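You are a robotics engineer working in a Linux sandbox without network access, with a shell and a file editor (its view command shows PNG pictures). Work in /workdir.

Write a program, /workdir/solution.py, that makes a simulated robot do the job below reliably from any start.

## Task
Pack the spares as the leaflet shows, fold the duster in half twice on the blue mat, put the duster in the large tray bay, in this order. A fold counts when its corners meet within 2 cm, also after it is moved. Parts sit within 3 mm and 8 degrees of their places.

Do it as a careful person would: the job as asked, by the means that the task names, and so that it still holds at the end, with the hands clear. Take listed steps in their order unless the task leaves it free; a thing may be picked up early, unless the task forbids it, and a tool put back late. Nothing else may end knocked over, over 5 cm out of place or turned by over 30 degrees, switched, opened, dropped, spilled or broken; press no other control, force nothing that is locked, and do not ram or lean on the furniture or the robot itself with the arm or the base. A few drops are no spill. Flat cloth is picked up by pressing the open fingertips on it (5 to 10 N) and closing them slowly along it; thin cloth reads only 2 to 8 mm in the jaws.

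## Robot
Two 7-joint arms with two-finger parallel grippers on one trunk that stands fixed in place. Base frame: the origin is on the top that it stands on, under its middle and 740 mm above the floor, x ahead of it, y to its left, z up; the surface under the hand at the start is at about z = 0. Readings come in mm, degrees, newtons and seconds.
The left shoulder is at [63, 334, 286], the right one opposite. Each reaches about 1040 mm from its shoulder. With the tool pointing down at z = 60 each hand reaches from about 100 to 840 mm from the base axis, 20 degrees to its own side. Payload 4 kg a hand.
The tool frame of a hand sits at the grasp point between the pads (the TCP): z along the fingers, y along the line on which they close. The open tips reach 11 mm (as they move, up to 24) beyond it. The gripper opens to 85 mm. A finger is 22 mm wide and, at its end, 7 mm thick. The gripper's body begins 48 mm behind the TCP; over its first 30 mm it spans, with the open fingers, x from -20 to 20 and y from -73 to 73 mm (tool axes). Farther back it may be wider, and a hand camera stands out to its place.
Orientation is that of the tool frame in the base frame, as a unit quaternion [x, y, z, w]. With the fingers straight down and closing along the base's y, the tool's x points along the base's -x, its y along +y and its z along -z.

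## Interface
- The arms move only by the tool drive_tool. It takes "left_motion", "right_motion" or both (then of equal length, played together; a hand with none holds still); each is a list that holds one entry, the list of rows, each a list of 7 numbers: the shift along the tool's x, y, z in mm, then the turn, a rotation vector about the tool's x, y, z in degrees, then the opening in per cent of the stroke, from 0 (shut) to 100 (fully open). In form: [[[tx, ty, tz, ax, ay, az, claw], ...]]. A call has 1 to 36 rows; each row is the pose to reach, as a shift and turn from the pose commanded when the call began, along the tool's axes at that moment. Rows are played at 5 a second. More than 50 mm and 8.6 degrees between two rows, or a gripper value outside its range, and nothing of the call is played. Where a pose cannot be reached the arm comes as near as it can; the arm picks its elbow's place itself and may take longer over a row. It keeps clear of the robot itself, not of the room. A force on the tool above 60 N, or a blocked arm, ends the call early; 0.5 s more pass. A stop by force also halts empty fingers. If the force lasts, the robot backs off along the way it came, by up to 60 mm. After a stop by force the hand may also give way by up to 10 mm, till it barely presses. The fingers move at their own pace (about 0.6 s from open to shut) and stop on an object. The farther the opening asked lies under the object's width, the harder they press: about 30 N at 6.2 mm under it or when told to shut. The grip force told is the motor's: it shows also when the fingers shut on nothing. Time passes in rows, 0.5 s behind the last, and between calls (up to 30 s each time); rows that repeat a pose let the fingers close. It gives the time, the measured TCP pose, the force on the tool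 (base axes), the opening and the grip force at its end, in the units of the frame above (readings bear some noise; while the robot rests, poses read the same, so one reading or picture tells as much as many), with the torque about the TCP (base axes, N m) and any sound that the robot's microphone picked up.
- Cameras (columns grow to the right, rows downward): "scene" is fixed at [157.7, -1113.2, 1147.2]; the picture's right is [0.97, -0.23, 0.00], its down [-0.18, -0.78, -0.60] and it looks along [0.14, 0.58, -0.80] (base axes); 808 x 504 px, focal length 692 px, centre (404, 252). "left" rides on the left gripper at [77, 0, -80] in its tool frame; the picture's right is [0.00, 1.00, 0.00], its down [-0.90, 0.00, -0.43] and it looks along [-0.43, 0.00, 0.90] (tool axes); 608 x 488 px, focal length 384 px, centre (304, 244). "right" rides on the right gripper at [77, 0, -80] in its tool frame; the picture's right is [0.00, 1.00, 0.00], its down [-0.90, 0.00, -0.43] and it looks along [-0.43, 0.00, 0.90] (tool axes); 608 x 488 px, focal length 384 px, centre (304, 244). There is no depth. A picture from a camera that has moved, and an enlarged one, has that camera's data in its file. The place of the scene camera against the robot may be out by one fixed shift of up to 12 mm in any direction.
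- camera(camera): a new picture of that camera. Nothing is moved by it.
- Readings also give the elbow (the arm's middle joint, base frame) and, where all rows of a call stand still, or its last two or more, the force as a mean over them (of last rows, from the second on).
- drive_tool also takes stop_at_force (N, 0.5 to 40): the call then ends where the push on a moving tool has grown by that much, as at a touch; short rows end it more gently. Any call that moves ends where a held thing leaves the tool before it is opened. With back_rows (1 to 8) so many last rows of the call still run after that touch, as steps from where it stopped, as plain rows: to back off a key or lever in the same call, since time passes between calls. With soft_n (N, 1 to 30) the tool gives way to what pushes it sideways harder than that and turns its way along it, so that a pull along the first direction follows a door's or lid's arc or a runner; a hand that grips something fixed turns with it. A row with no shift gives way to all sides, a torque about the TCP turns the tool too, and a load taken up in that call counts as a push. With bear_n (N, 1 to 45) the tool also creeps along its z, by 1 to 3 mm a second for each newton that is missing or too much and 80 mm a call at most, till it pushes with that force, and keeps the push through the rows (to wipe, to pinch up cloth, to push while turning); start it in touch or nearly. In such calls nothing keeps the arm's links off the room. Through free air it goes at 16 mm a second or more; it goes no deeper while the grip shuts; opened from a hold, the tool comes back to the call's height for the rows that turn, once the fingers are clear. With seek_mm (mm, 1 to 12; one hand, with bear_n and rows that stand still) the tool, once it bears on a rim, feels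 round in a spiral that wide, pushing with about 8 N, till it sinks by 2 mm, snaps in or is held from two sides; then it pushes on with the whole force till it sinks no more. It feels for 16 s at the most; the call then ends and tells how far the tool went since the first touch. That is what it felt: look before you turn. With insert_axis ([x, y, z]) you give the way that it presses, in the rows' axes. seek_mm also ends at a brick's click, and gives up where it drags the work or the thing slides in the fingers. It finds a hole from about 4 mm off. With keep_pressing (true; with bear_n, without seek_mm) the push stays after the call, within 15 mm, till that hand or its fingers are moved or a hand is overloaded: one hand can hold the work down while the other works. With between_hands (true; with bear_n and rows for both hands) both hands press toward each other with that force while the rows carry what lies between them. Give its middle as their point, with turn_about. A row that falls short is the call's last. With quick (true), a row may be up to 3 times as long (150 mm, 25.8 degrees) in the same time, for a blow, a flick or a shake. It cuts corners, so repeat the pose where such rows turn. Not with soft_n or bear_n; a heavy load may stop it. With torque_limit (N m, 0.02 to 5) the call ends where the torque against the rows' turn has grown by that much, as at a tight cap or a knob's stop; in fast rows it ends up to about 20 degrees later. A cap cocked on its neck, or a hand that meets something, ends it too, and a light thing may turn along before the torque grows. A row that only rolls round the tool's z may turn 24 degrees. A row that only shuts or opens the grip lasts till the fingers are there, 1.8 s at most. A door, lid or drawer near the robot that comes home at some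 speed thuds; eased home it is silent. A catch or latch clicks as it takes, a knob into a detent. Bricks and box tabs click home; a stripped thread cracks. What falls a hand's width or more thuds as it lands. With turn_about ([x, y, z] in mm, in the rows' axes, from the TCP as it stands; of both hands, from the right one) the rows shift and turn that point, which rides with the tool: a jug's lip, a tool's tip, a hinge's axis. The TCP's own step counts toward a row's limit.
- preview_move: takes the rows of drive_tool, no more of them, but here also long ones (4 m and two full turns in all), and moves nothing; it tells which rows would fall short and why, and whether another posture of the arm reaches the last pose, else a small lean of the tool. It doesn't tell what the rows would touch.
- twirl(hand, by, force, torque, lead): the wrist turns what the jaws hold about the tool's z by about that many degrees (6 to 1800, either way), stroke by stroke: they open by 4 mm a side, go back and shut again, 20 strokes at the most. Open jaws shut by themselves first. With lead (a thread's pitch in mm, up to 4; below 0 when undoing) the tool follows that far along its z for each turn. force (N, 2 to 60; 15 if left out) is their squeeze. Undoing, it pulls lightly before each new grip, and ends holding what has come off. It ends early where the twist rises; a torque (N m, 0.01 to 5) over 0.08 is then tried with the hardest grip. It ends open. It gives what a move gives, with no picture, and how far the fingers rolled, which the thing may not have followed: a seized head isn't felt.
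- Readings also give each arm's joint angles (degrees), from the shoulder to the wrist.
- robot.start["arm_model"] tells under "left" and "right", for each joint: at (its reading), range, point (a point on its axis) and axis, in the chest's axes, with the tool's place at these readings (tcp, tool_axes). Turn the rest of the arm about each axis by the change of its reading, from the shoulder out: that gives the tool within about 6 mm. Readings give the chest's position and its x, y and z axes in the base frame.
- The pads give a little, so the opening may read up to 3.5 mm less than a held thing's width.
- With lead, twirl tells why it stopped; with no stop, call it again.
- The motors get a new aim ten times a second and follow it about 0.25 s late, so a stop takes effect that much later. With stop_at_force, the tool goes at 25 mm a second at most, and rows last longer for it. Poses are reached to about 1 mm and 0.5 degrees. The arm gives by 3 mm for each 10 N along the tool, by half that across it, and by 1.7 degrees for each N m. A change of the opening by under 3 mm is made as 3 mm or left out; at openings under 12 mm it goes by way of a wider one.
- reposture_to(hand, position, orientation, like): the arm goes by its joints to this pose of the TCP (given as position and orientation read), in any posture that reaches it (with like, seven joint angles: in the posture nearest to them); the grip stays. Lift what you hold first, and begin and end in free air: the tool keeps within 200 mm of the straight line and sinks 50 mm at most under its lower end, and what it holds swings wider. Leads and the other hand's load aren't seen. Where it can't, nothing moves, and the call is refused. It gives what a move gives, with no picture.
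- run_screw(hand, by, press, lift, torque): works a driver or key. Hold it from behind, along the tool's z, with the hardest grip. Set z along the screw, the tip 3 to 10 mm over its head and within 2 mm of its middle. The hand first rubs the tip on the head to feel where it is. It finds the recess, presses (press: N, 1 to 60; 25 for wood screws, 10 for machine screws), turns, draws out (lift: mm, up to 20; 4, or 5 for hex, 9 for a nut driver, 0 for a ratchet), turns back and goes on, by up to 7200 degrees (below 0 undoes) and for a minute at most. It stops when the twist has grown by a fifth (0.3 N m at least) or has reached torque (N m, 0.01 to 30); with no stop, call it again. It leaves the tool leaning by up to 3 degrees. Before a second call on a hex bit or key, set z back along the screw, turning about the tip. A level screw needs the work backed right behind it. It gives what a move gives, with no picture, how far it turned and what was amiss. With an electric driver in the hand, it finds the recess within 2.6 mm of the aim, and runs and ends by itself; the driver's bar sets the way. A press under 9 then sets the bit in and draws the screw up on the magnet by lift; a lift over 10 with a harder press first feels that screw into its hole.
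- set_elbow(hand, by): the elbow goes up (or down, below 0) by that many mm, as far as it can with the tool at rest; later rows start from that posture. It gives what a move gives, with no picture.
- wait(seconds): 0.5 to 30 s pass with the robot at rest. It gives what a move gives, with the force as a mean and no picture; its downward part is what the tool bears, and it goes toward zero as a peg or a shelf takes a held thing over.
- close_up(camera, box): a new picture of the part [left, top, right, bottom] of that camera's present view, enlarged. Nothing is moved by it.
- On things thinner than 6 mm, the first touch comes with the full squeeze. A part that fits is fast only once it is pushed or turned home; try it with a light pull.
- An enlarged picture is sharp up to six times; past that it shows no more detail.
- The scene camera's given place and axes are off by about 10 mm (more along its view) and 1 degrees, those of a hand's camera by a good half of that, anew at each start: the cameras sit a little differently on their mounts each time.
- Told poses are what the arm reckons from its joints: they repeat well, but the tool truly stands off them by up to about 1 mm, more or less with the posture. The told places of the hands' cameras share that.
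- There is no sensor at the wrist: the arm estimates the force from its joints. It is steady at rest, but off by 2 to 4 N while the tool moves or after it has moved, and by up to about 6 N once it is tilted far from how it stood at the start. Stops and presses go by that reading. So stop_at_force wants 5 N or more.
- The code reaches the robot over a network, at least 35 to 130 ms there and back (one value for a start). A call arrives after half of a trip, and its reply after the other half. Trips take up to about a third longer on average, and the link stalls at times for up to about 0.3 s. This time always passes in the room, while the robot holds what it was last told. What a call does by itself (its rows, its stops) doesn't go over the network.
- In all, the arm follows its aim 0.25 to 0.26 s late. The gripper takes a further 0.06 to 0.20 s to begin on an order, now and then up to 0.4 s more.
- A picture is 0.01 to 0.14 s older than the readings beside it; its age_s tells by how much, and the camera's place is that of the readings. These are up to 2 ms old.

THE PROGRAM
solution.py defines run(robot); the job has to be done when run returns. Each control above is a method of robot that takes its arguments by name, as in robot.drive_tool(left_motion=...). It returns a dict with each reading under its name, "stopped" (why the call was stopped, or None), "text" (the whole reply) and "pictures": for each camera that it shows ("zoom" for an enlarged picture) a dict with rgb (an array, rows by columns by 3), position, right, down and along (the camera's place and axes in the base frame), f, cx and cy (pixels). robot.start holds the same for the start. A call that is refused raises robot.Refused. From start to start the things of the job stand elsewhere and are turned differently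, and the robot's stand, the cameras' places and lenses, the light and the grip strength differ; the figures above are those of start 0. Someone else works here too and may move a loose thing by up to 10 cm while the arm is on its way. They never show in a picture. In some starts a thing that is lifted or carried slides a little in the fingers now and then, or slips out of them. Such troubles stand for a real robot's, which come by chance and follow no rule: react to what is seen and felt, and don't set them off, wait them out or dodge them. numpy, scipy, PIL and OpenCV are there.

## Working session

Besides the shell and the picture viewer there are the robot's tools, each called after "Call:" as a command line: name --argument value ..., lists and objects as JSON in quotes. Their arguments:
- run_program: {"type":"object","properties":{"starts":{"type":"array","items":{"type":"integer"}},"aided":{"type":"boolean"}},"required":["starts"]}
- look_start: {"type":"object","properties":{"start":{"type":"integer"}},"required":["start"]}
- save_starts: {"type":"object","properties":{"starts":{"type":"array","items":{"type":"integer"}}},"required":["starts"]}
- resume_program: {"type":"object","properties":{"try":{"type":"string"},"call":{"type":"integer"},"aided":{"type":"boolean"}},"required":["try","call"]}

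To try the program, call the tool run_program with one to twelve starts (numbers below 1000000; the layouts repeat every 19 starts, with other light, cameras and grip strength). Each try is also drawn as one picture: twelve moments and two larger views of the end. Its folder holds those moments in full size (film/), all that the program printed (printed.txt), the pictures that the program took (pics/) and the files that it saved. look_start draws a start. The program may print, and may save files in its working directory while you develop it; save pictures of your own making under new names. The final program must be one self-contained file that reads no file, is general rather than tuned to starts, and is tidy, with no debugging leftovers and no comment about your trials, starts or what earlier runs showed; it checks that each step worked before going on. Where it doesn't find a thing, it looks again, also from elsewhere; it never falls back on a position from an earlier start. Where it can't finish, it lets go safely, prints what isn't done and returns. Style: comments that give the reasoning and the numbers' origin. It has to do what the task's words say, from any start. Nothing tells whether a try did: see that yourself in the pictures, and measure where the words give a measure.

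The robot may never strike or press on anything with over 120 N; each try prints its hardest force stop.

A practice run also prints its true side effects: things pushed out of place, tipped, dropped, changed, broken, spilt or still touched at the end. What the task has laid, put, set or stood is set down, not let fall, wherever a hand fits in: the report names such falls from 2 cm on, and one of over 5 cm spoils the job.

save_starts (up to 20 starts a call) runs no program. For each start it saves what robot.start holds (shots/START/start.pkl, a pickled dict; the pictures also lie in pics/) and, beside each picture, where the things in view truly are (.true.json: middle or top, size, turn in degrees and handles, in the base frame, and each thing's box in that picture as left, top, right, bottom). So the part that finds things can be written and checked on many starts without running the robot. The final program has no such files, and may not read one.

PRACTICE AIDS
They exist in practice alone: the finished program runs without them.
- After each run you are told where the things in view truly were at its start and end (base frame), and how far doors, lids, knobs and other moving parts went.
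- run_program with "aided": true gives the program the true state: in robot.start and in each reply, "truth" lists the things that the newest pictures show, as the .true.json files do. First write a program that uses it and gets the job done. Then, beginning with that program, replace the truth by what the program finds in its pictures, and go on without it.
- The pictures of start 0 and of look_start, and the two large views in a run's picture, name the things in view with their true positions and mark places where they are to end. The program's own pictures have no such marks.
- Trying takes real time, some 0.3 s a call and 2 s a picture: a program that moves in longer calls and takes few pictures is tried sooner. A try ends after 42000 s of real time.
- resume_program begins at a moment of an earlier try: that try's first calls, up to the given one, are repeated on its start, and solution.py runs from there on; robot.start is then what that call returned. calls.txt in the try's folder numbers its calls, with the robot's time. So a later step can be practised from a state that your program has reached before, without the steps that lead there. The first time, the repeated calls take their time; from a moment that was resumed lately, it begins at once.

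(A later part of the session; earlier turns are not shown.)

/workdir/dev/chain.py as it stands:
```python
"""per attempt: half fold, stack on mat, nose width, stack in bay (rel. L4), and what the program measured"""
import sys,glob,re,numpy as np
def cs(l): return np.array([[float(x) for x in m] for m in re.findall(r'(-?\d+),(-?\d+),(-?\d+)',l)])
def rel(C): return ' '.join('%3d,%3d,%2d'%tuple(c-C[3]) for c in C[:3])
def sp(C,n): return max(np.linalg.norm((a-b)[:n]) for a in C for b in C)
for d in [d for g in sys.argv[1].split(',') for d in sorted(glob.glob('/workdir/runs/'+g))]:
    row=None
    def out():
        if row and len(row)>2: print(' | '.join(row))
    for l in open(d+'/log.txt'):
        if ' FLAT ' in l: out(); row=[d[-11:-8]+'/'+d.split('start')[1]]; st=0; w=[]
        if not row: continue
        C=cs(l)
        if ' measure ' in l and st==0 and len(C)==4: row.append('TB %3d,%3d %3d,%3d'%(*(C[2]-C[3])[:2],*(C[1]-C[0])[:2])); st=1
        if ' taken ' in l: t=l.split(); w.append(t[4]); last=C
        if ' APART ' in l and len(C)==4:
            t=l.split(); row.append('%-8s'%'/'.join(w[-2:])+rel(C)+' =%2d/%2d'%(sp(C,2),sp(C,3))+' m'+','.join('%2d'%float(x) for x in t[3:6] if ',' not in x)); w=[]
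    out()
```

Call:
run_program --starts '[85,86,87,88,89,90,91,92,93,94]' --aided true

```text
start 85: the program ran to its end; ended at 850 s after 568 calls; force stops 0; side effects: none; picture: runs/197_start85/film.png
truly, at the start (base frame, mm): spares tray middle [354.0, -403.0, 12.0], turned -45.0 degrees; red wire nozzle middle [556.0, -579.0, 23.0], turned -59.0 degrees; yellow wire nozzle middle [342.0, -650.0, 23.0], turned -50.0 degrees; green wire nozzle middle [552.0, -517.0, 23.0], turned -19.0 degrees; spare sensor middle [527.0, -463.0, 23.0], turned -31.0 degrees; oil dropper middle [606.0, -474.0, 37.0], turned -43.0 degrees; grease pot middle [410.0, -589.0, 16.0], turned -84.0 degrees; test wire spool middle [490.0, -496.0, 17.0], turned -53.0 degrees; fuse pack middle [462.0, -541.0, 16.0], turned -55.0 degrees; duster middle [148.0, -157.0, 23.0], its own corners [[51.0, -182.0, 16.0], [137.0, -205.0, 5.0], [158.0, -205.0, 18.0], [185.0, -83.0, 4.0]], 24% lying open; large tray bay top [309.0, -448.0, 4.0], turned -45.0 degrees; leaflet middle [575.0, -81.0, 133.0], turned -63.0 degrees
truly, at the end (base frame, mm): spares tray middle [352.0, -404.0, 12.0], turned -45.0 degrees; red wire nozzle middle [341.0, -300.0, 27.0], turned 38.0 degrees; yellow wire nozzle middle [379.0, -338.0, 27.0], turned -50.0 degrees; green wire nozzle middle [417.0, -376.0, 27.0], turned -19.0 degrees; spare sensor middle [456.0, -415.0, 27.0], turned -33.0 degrees; oil dropper middle [387.0, -255.0, 41.0], turned 61.0 degrees; grease pot middle [424.0, -293.0, 20.0], turned -45.0 degrees; test wire spool middle [463.0, -330.0, 21.0], turned -3.0 degrees; fuse pack middle [501.0, -369.0, 20.0], turned -45.0 degrees; duster middle [333.0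, -474.0, 10.0], its own corners [[336.0, -389.0, 24.0], [335.0, -384.0, 6.0], [340.0, -382.0, 7.0], [336.0, -385.0, 17.0]], 25% lying open; blue mat top [124.0, -166.0, 3.0], turned -45.0 degrees; large tray bay top [308.0, -449.0, 4.0], turned -45.0 degrees
Done: the spares are packed, and the folded duster lies in the bay.

start 86: the program ran to its end; ended at 1715 s after 834 calls; force stops 0; side effects: none; picture: runs/197_start86/film.png
truly, at the start (base frame, mm): spares tray middle [354.0, -403.0, 12.0], turned -45.0 degrees; red wire nozzle middle [553.0, -585.0, 23.0], turned -61.0 degrees; yellow wire nozzle middle [408.0, -583.0, 23.0], turned -62.0 degrees; green wire nozzle middle [376.0, -639.0, 23.0], turned -57.0 degrees; spare sensor middle [549.0, -464.0, 23.0], turned -45.0 degrees; oil dropper middle [599.0, -555.0, 37.0], turned -60.0 degrees; grease pot middle [427.0, -663.0, 16.0], turned -32.0 degrees; test wire spool middle [489.0, -510.0, 17.0], turned -55.0 degrees; fuse pack middle [451.0, -550.0, 16.0], turned -40.0 degrees; duster middle [148.0, -157.0, 23.0], its own corners [[51.0, -182.0, 16.0], [137.0, -205.0, 5.0], [158.0, -205.0, 18.0], [185.0, -83.0, 4.0]], 24% lying open; blue mat top [124.0, -166.0, 3.0], turned -45.0 degrees; large tray bay top [309.0, -448.0, 4.0], turned -45.0 degrees; leaflet middle [590.0, -187.0, 133.0], turned -44.0 degrees
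truly, at the end (base frame, mm): spares tray middle [354.0, -403.0, 12.0], turned -45.0 degrees; red wire nozzle middle [342.0, -299.0, 27.0], turned -60.0 degrees; yellow wire nozzle middle [381.0, -337.0, 27.0], turned -62.0 degrees; green wire nozzle middle [420.0, -375.0, 27.0], turned -57.0 degrees; spare sensor middle [457.0, -413.0, 27.0], turned -45.0 degrees; oil dropper middle [388.0, -253.0, 41.0], turned -60.0 degrees; grease pot middle [426.0, -292.0, 20.0], turned -45.0 degrees; test wire spool middle [465.0, -330.0, 21.0], turned -5.0 degrees; fuse pack middle [504.0, -368.0, 20.0], turned -45.0 degrees; duster middle [197.0, -138.0, 7.0], its own corners [[367.0, -147.0, 18.0], [203.0, -322.0, 14.0], [14.0, -126.0, 15.0], [155.0, 4.0, 8.0]], 83% lying open; blue mat top [124.0, -166.0, 3.0], turned -45.0 degrees; large tray bay top [309.0, -448.0, 4.0], turned -45.0 degrees; leaflet middle [596.0, -187.0, 133.0], turned -45.0 degrees
The duster is not folded neatly enough: beginning again.
The duster is not folded neatly enough: beginning again.
Not done: the duster is not folded and put away (it does not lie in the bay with its corners together).

start 87: the program ran to its end; ended at 1789 s after 834 calls; force stops 0; side effects: none; picture: runs/197_start87/film.png
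truly, at the start (base frame, mm): spares tray middle [354.0, -403.0, 12.0], turned -45.0 degrees; red wire nozzle middle [521.0, -623.0, 23.0], turned -38.0 degrees; yellow wire nozzle middle [402.0, -568.0, 23.0], turned -74.0 degrees; green wire nozzle middle [565.0, -534.0, 23.0], turned -72.0 degrees; spare sensor middle [593.0, -405.0, 23.0], turned -43.0 degrees; oil dropper middle [672.0, -420.0, 37.0], turned -43.0 degrees; grease pot middle [377.0, -630.0, 16.0], turned -66.0 degrees; test wire spool middle [503.0, -507.0, 17.0], turned -62.0 degrees; fuse pack middle [476.0, -572.0, 16.0], turned -38.0 degrees; duster middle [148.0, -157.0, 23.0], its own corners [[51.0, -182.0, 16.0], [137.0, -205.0, 5.0], [158.0, -205.0, 18.0], [185.0, -83.0, 4.0]], 24% lying open; blue mat top [124.0, -166.0, 3.0], turned -45.0 degrees; large tray bay top [309.0, -448.0, 4.0], turned -45.0 degrees; leaflet middle [603.0, -113.0, 133.0], turned -47.0 degrees
truly, at the end (base frame, mm): spares tray middle [355.0, -400.0, 12.0], turned -45.0 degrees; red wire nozzle middle [344.0, -296.0, 27.0], turned -37.0 degrees; yellow wire nozzle middle [382.0, -334.0, 27.0], turned -75.0 degrees; green wire nozzle middle [421.0, -372.0, 27.0], turned -72.0 degrees; spare sensor middle [460.0, -411.0, 27.0], turned -42.0 degrees; oil dropper middle [389.0, -250.0, 41.0], turned -43.0 degrees; grease pot middle [428.0, -289.0, 20.0], turned -45.0 degrees; test wire spool middle [466.0, -326.0, 21.0], turned -61.0 degrees; fuse pack middle [505.0, -365.0, 20.0], turned -45.0 degrees; duster middle [195.0, -132.0, 7.0], its own corners [[5.0, -123.0, 4.0], [200.0, 25.0, 4.0], [348.0, -157.0, 9.0], [200.0, -318.0, 4.0]], 85% lying open; blue mat top [124.0, -166.0, 3.0], turned -45.0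 degrees; large tray bay top [311.0, -445.0, 4.0], turned -45.0 degrees
The duster is not folded neatly enough: beginning again.
The duster is not folded neatly enough: beginning again.
Not done: the duster is not folded and put away (it does not lie in the bay with its corners together).

start 88: the program ran to its end; ended at 2033 s after 908 calls; force stops 0; side effects: none; picture: runs/197_start88/film.png
truly, at the start (base frame, mm): spares tray middle [354.0, -403.0, 12.0], turned -45.0 degrees; red wire nozzle middle [525.0, -610.0, 23.0], turned -6.0 degrees; yellow wire nozzle middle [372.0, -654.0, 23.0], turned -81.0 degrees; green wire nozzle middle [570.0, -536.0, 23.0], turned -37.0 degrees; spare sensor middle [568.0, -404.0, 23.0], turned -69.0 degrees; oil dropper middle [628.0, -465.0, 37.0], turned -70.0 degrees; grease pot middle [453.0, -645.0, 16.0], turned -52.0 degrees; test wire spool middle [482.0, -499.0, 17.0], turned -47.0 degrees; fuse pack middle [417.0, -584.0, 16.0], turned -64.0 degrees; duster middle [148.0, -157.0, 23.0], its own corners [[51.0, -182.0, 16.0], [137.0, -205.0, 5.0], [158.0, -205.0, 18.0], [185.0, -83.0, 4.0]], 24% lying open; large tray bay top [309.0, -448.0, 4.0], turned -45.0 degrees; leaflet middle [591.0, -110.0, 133.0], turned -61.0 degrees
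truly, at the end (base frame, mm): spares tray middle [353.0, -403.0, 12.0], turned -49.0 degrees; red wire nozzle middle [349.0, -298.0, 27.0], turned -7.0 degrees; yellow wire nozzle middle [384.0, -339.0, 27.0], turned -81.0 degrees; green wire nozzle middle [420.0, -380.0, 27.0], turned -37.0 degrees; spare sensor middle [455.0, -421.0, 27.0], turned -69.0 degrees; oil dropper middle [397.0, -257.0, 41.0], turned -75.0 degrees; grease pot middle [434.0, -297.0, 20.0], turned -49.0 degrees; test wire spool middle [469.0, -339.0, 21.0], turned -50.0 degrees; fuse pack middle [504.0, -379.0, 20.0], turned -49.0 degrees; duster middle [192.0, -120.0, 7.0], its own corners [[4.0, -101.0, 4.0], [191.0, -289.0, 24.0], [371.0, -145.0, 9.0], [156.0, 14.0, 7.0]], 84% lying open; blue mat top [124.0, -166.0, 3.0], turned -45.0 degrees; large tray bay top [306.0, -445.0, 4.0], turned -49.0 degrees
The duster is not folded neatly enough: beginning again.
The duster is not folded neatly enough: beginning again.
The duster is not folded neatly enough: beginning again.
The duster is not folded neatly enough: beginning again.
Not done: the duster is not folded and put away (it does not lie in the bay with its corners together).

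start 89: the program ran to its end; ended at 1789 s after 932 calls; force stops 0; side effects: none; picture: runs/197_start89/film.png
truly, at the start (base frame, mm): spares tray middle [354.0, -403.0, 12.0], turned -45.0 degrees; red wire nozzle middle [559.0, -437.0, 23.0], turned -19.0 degrees; yellow wire nozzle middle [373.0, -596.0, 23.0], turned -33.0 degrees; green wire nozzle middle [507.0, -633.0, 23.0], turned -28.0 degrees; spare sensor middle [578.0, -351.0, 23.0], turned -45.0 degrees; oil dropper middle [514.0, -552.0, 37.0], turned -20.0 degrees; grease pot middle [397.0, -645.0, 16.0], turned -48.0 degrees; test wire spool middle [492.0, -475.0, 17.0], turned -36.0 degrees; fuse pack middle [448.0, -601.0, 16.0], turned -58.0 degrees; duster middle [148.0, -157.0, 23.0], its own corners [[51.0, -182.0, 16.0], [137.0, -205.0, 5.0], [158.0, -205.0, 18.0], [185.0, -83.0, 4.0]], 24% lying open; blue mat top [124.0, -166.0, 3.0], turned -45.0 degrees; large tray bay top [309.0, -448.0, 4.0], turned -45.0 degrees; leaflet middle [603.0, -146.0, 133.0], turned -39.0 degrees
truly, at the end (base frame, mm): spares tray middle [353.0, -403.0, 12.0], turned -45.0 degrees; red wire nozzle middle [342.0, -298.0, 27.0], turned -171.0 degrees; yellow wire nozzle middle [380.0, -337.0, 27.0], turned -33.0 degrees; green wire nozzle middle [419.0, -374.0, 27.0], turned -31.0 degrees; spare sensor middle [458.0, -413.0, 27.0], turned -76.0 degrees; oil dropper middle [387.0, -253.0, 41.0], turned -19.0 degrees; grease pot middle [426.0, -291.0, 20.0], turned -44.0 degrees; test wire spool middle [464.0, -329.0, 21.0], turned -36.0 degrees; fuse pack middle [503.0, -367.0, 20.0], turned -44.0 degrees; duster middle [163.0, -70.0, 9.0], its own corners [[175.0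, 18.0, 6.0], [162.0, 10.0, 21.0], [158.0, 16.0, 4.0], [177.0, 5.0, 36.0]], 27% lying open; blue mat top [124.0, -166.0, 3.0], turned -45.0 degrees; large tray bay top [309.0, -447.0, 4.0], turned -45.0 degrees; leaflet middle [603.0, -146.0, 133.0], turned -39.0 degrees
The duster is not folded neatly enough: beginning again.
The duster is not folded neatly enough: beginning again.
The duster is not folded neatly enough: beginning again.
Not done: the duster is not folded and put away (it does not lie in the bay with its corners together).

start 90: the program ran to its end; ended at 2099 s after 992 calls; force stops 0; side effects: none; picture: runs/197_start90/film.png
truly, at the start (base frame, mm): spares tray middle [354.0, -403.0, 12.0], turned -45.0 degrees; red wire nozzle middle [533.0, -617.0, 23.0], turned -32.0 degrees; yellow wire nozzle middle [360.0, -636.0, 23.0], turned -33.0 degrees; green wire nozzle middle [491.0, -592.0, 23.0], turned -45.0 degrees; spare sensor middle [532.0, -480.0, 23.0], turned -50.0 degrees; oil dropper middle [661.0, -452.0, 37.0], turned -53.0 degrees; grease pot middle [431.0, -642.0, 16.0], turned -54.0 degrees; test wire spool middle [595.0, -417.0, 17.0], turned -19.0 degrees; fuse pack middle [493.0, -501.0, 16.0], turned -59.0 degrees; duster middle [148.0, -157.0, 23.0], its own corners [[51.0, -182.0, 16.0], [137.0, -205.0, 5.0], [158.0, -205.0, 18.0], [185.0, -83.0, 4.0]], 24% lying open; blue mat top [124.0, -166.0, 3.0], turned -45.0 degrees; large tray bay top [309.0, -448.0, 4.0], turned -45.0 degrees; leaflet middle [593.0, -137.0, 133.0], turned -58.0 degrees
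truly, at the end (base frame, mm): spares tray middle [351.0, -402.0, 12.0], turned -45.0 degrees; red wire nozzle middle [340.0, -298.0, 27.0], turned -33.0 degrees; yellow wire nozzle middle [378.0, -336.0, 27.0], turned -33.0 degrees; green wire nozzle middle [416.0, -374.0, 27.0], turned -45.0 degrees; spare sensor middle [456.0, -413.0, 27.0], turned -51.0 degrees; oil dropper middle [385.0, -252.0, 41.0], turned -54.0 degrees; grease pot middle [423.0, -291.0, 20.0], turned -46.0 degrees; test wire spool middle [461.0, -328.0, 21.0], turned -18.0 degrees; fuse pack middle [500.0, -366.0, 20.0], turned -45.0 degrees; duster middle [217.0, -72.0, 10.0], its own corners [[364.0, -170.0, 17.0], [144.0, -132.0, 25.0], [126.0, 66.0, 14.0], [147.0, -140.0, 23.0]], 44% lying open; blue mat top [124.0, -166.0, 3.0], turned -45.0 degrees; large tray bay top [307.0, -447.0, 4.0], turned -45.0 degrees; leaflet middle [593.0, -137.0, 133.0], turned -58.0 degrees
The duster is not folded neatly enough: beginning again.
The duster is not folded neatly enough: beginning again.
The duster is not folded neatly enough: beginning again.
Not done: the duster is not folded and put away (it does not lie in the bay with its corners together).

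start 91: the program ran to its end; ended at 2365 s after 1047 calls; force stops 0; side effects: none; picture: runs/197_start91/film.png
truly, at the start (base frame, mm): spares tray middle [354.0, -403.0, 12.0], turned -45.0 degrees; red wire nozzle middle [513.0, -630.0, 23.0], turned -35.0 degrees; yellow wire nozzle middle [381.0, -624.0, 23.0], turned -56.0 degrees; green wire nozzle middle [582.0, -563.0, 23.0], turned -51.0 degrees; spare sensor middle [600.0, -420.0, 23.0], turned -26.0 degrees; oil dropper middle [652.0, -438.0, 37.0], turned -16.0 degrees; grease pot middle [445.0, -651.0, 16.0], turned -62.0 degrees; test wire spool middle [493.0, -518.0, 17.0], turned -52.0 degrees; fuse pack middle [449.0, -560.0, 16.0], turned -26.0 degrees; duster middle [148.0, -157.0, 23.0], its own corners [[51.0, -182.0, 16.0], [137.0, -205.0, 5.0], [158.0, -205.0, 18.0], [185.0, -83.0, 4.0]], 24% lying open; blue mat top [124.0, -166.0, 3.0], turned -45.0 degrees; large tray bay top [309.0, -448.0, 4.0], turned -45.0 degrees; leaflet middle [580.0, -145.0, 133.0], turned -46.0 degrees
truly, at the end (base frame, mm): spares tray middle [356.0, -400.0, 12.0], turned -48.0 degrees; red wire nozzle middle [351.0, -295.0, 27.0], turned -36.0 degrees; yellow wire nozzle middle [387.0, -336.0, 27.0], turned -57.0 degrees; green wire nozzle middle [424.0, -375.0, 27.0], turned -52.0 degrees; spare sensor middle [459.0, -417.0, 27.0], turned -27.0 degrees; oil dropper middle [398.0, -252.0, 41.0], turned -19.0 degrees; grease pot middle [435.0, -293.0, 20.0], turned -47.0 degrees; test wire spool middle [471.0, -333.0, 21.0], turned -15.0 degrees; fuse pack middle [507.0, -373.0, 20.0], turned -47.0 degrees; duster middle [196.0, -138.0, 7.0], its own corners [[213.0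, -315.0, 23.0], [362.0, -132.0, 14.0], [191.0, 44.0, 1.0], [33.0, -142.0, 20.0]], 89% lying open; blue mat top [124.0, -166.0, 3.0], turned -45.0 degrees; large tray bay top [310.0, -443.0, 4.0], turned -48.0 degrees; leaflet middle [580.0, -145.0, 133.0], turned -46.0 degrees
The duster is not folded neatly enough: beginning again.
The duster is not folded neatly enough: beginning again.
The duster is not folded neatly enough: beginning again.
Not done: the duster is not folded and put away (it does not lie in the bay with its corners together).

start 92: the program ran to its end; ended at 2187 s after 1031 calls; force stops 0; side effects: none; picture: runs/197_start92/film.png
truly, at the start (base frame, mm): spares tray middle [354.0, -403.0, 12.0], turned -45.0 degrees; red wire nozzle middle [538.0, -580.0, 23.0], turned -46.0 degrees; yellow wire nozzle middle [400.0, -603.0, 23.0], turned -41.0 degrees; green wire nozzle middle [508.0, -629.0, 23.0], turned -16.0 degrees; spare sensor middle [611.0, -355.0, 23.0], turned -37.0 degrees; oil dropper middle [649.0, -448.0, 37.0], turned -8.0 degrees; grease pot middle [406.0, -674.0, 16.0], turned -32.0 degrees; test wire spool middle [490.0, -501.0, 17.0], turned -52.0 degrees; fuse pack middle [482.0, -567.0, 16.0], turned -61.0 degrees; duster middle [148.0, -157.0, 23.0], its own corners [[51.0, -182.0, 16.0], [137.0, -205.0, 5.0], [158.0, -205.0, 18.0], [185.0, -83.0, 4.0]], 24% lying open; blue mat top [124.0, -166.0, 3.0], turned -45.0 degrees; large tray bay top [309.0, -448.0, 4.0], turned -45.0 degrees; leaflet middle [603.0, -126.0, 133.0], turned -52.0 degrees
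truly, at the end (base frame, mm): spares tray middle [354.0, -402.0, 12.0], turned -45.0 degrees; red wire nozzle middle [343.0, -299.0, 27.0], turned -47.0 degrees; yellow wire nozzle middle [381.0, -337.0, 27.0], turned -41.0 degrees; green wire nozzle middle [420.0, -374.0, 27.0], turned -146.0 degrees; spare sensor middle [458.0, -413.0, 27.0], turned -35.0 degrees; oil dropper middle [389.0, -252.0, 41.0], turned -9.0 degrees; grease pot middle [427.0, -291.0, 20.0], turned -44.0 degrees; test wire spool middle [465.0, -329.0, 21.0], turned -52.0 degrees; fuse pack middle [503.0, -367.0, 20.0], turned -45.0 degrees; duster middle [213.0, -60.0, 12.0], its own corners [[146.0, -73.0, 10.0], [375.0, -129.0, 2.0], [134.0, -148.0, 20.0], [133.0, 52.0, 12.0]], 49% lying open; blue mat top [124.0, -166.0, 3.0], turned -45.0 degrees; large tray bay top [310.0, -447.0, 4.0], turned -45.0 degrees
The duster is not folded neatly enough: beginning again.
The duster is not folded neatly enough: beginning again.
Not done: the duster is not folded and put away (it does not lie in the bay with its corners together).

start 93: the program ran to its end; ended at 748 s after 446 calls; force stops 0; side effects: none; picture: runs/197_start93/film.png
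truly, at the start (base frame, mm): spares tray middle [389.0, -438.0, 12.0], turned -45.0 degrees; red wire nozzle middle [565.0, -654.0, 23.0], turned -68.0 degrees; yellow wire nozzle middle [430.0, -607.0, 23.0], turned -25.0 degrees; green wire nozzle middle [585.0, -617.0, 23.0], turned -65.0 degrees; spare sensor middle [617.0, -457.0, 23.0], turned -24.0 degrees; oil dropper middle [612.0, -564.0, 37.0], turned -26.0 degrees; grease pot middle [404.0, -663.0, 16.0], turned -78.0 degrees; test wire spool middle [542.0, -519.0, 17.0], turned -28.0 degrees; fuse pack middle [501.0, -570.0, 16.0], turned -75.0 degrees; duster middle [184.0, -192.0, 23.0], its own corners [[86.0, -217.0, 16.0], [173.0, -241.0, 5.0], [193.0, -240.0, 18.0], [220.0, -118.0, 4.0]], 24% lying open; blue mat top [159.0, -201.0, 3.0], turned -45.0 degrees; large tray bay top [344.0, -483.0, 4.0], turned -45.0 degrees; leaflet middle [577.0, -175.0, 133.0], turned -51.0 degrees
truly, at the end (base frame, mm): spares tray middle [389.0, -437.0, 12.0], turned -45.0 degrees; red wire nozzle middle [378.0, -332.0, 27.0], turned -68.0 degrees; yellow wire nozzle middle [416.0, -370.0, 27.0], turned -25.0 degrees; green wire nozzle middle [455.0, -408.0, 27.0], turned -35.0 degrees; spare sensor middle [493.0, -448.0, 27.0], turned -24.0 degrees; oil dropper middle [423.0, -287.0, 41.0], turned -26.0 degrees; grease pot middle [461.0, -325.0, 20.0], turned -44.0 degrees; test wire spool middle [500.0, -364.0, 21.0], turned -29.0 degrees; fuse pack middle [538.0, -401.0, 20.0], turned -45.0 degrees; duster middle [375.0, -501.0, 10.0], its own corners [[367.0, -411.0, 8.0], [375.0, -409.0, 22.0], [361.0, -425.0, 10.0], [380.0, -419.0, 7.0]], 25% lying open; blue mat top [159.0, -201.0, 3.0], turned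 -45.0 degrees; large tray bay top [344.0, -482.0, 4.0], turned -45.0 degrees; leaflet middle [577.0, -175.0, 133.0], turned -51.0 degrees
Done: the spares are packed, and the folded duster lies in the bay.

start 94: the program ran to its end; ended at 1615 s after 761 calls; force stops 0; side effects: none; picture: runs/197_start94/film.png
truly, at the start (base frame, mm): spares tray middle [354.0, -403.0, 12.0], turned -45.0 degrees; red wire nozzle middle [574.0, -561.0, 23.0], turned -42.0 degrees; yellow wire nozzle middle [394.0, -611.0, 23.0], turned -33.0 degrees; green wire nozzle middle [541.0, -606.0, 23.0], turned -32.0 degrees; spare sensor middle [604.0, -425.0, 23.0], turned -52.0 degrees; oil dropper middle [635.0, -475.0, 37.0], turned -31.0 degrees; grease pot middle [485.0, -641.0, 16.0], turned -74.0 degrees; test wire spool middle [503.0, -471.0, 17.0], turned -49.0 degrees; fuse pack middle [452.0, -533.0, 16.0], turned -23.0 degrees; duster middle [148.0, -157.0, 23.0], its own corners [[51.0, -182.0, 16.0], [137.0, -205.0, 5.0], [158.0, -205.0, 18.0], [185.0, -83.0, 4.0]], 24% lying open; blue mat top [124.0, -166.0, 3.0], turned -45.0 degrees; large tray bay top [309.0, -448.0, 4.0], turned -45.0 degrees; leaflet middle [594.0, -119.0, 133.0], turned -36.0 degrees
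truly, at the end (base frame, mm): spares tray middle [352.0, -403.0, 12.0], turned -45.0 degrees; red wire nozzle middle [341.0, -299.0, 27.0], turned -42.0 degrees; yellow wire nozzle middle [379.0, -338.0, 27.0], turned -33.0 degrees; green wire nozzle middle [418.0, -375.0, 27.0], turned -32.0 degrees; spare sensor middle [456.0, -414.0, 27.0], turned -53.0 degrees; oil dropper middle [386.0, -253.0, 41.0], turned -34.0 degrees; grease pot middle [424.0, -292.0, 20.0], turned -45.0 degrees; test wire spool middle [463.0, -329.0, 21.0], turned 27.0 degrees; fuse pack middle [501.0, -369.0, 20.0], turned -45.0 degrees; duster middle [160.0, -68.0, 8.0], its own corners [[176.0, 25.0, 6.0], [172.0, 21.0, 17.0], [157.0, 19.0, 8.0], [165.0, 20.0, 11.0]], 27% lying open; blue mat top [124.0, -166.0, 3.0], turned -45.0 degrees; large tray bay top [308.0, -448.0, 4.0], turned -45.0 degrees
The duster is not folded neatly enough: beginning again.
The duster is not folded neatly enough: beginning again.
The duster is not folded neatly enough: beginning again.
Not done: the duster is not folded and put away (it does not lie in the bay with its corners together).
```

```bash
cd /workdir && wc -l dev/src/*.py && ls dev
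```

```text
   118 dev/src/a_head.py
   312 dev/src/b_see.py
   187 dev/src/c_move.py
   110 dev/src/d_bench.py
   430 dev/src/e_pack.py
   172 dev/src/f_outline.py
   644 dev/src/g_fold.py
    61 dev/src/z_run.py
  2034 total
__pycache__
base.py
batch.py
build.sh
chain.py
cl.py
cset.py
droptest.py
dv.py
ears.py
ed.py
ex.py
ex2.py
ex3.py
ex4.py
ex5.py
ex6.py
ex7.py
ex8.py
exn.py
f.sh
f1.py
f2.py
flats.py
halves.py
harness.py
lays.py
lg.sh
main.py
mc.py
mends.py
mends2.py
mends3.py
mends4.py
mends5.py
mends6.py
mk.sh
mont.py
opens.py
ov.py
q.py
quarters.py
r.sh
replay.py
shots.py
sides.py
sp.py
src
src_16a
src_ctx11
src_ctx12
src_ctx13
src_ctx14
src_ctx15
src_ctx17
src_ctx18
src_ctx19
src_ctx20
src_ctx9
st.py
stack.py
t.sh
tiles.py
v0.py
x2.py
```

```bash
cd /workdir && python3 dev/chain.py '197_*' 2>&1 | head -150
```

```text
197/85 | TB  -6, 13  -7,  2 | 5.2      -5, -3,17  -9,  0,10   0,  7, 1 =11/19 m11, 9,14 | 6.4       4, -3,18   1,  0,11   2,  5, 1 = 8/18 m 8,10, 3
197/86 | TB -13,  7  -9, 16 | 2.9     -21,-17, 6 -23,  0, 4 -13,  5, 0 =27/27 m22,22, 9
197/88 | TB  -5, -2  -7, 15 | 3.2      -8,-24,10 -10, -5,11  -6, -1, 6 =25/27 m22,23,27
197/89 | TB -10, -2 -15, -7 | 3.6     -27,  2, 9  -9,-12, 0  -7,  2, 9 =27/28 m 2, 4,31
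197/89 | TB  -8, -1 -14,  7 | 3.1       9,  0,19  -6,  2, 2  -9, -2, 1 =18/25 m16,18,19 | 5.7      14,  0,19  -3,  0, 2  -5, -2, 1 =19/26 m18,21, 6
197/89 | TB   8, -4   2,-10 | 8/3.6    21,  6,32  11, 13, 2   7, -1,17 =21/38 m24,19,29
197/90 | TB  24,  5  13,-10 | 5.5      21, -2, 6  15, -2, 8  21,  7,15 =22/26 m19,21, 8
197/91 | TB   7, -6  -1, -1 | 3.2     -26,-11,21 -29,  0, 1  -8, -2, 5 =29/35 m 6, 7,39
197/93 | TB   8,  4   1, -8 | 3.1      -9,  5,14  -8,-16, 1   5,  2, 1 =22/24 m 2, 3,14 | 7.2       4,  7,14   5,-14, 2  14,  4,-1 =21/24 m 7, 4,11
197/94 | TB  10, 16   5,  0 | 2.8      10, 12, 9  10, 17,-2   5,  6, 3 =19/19 m 6, 5,24
```

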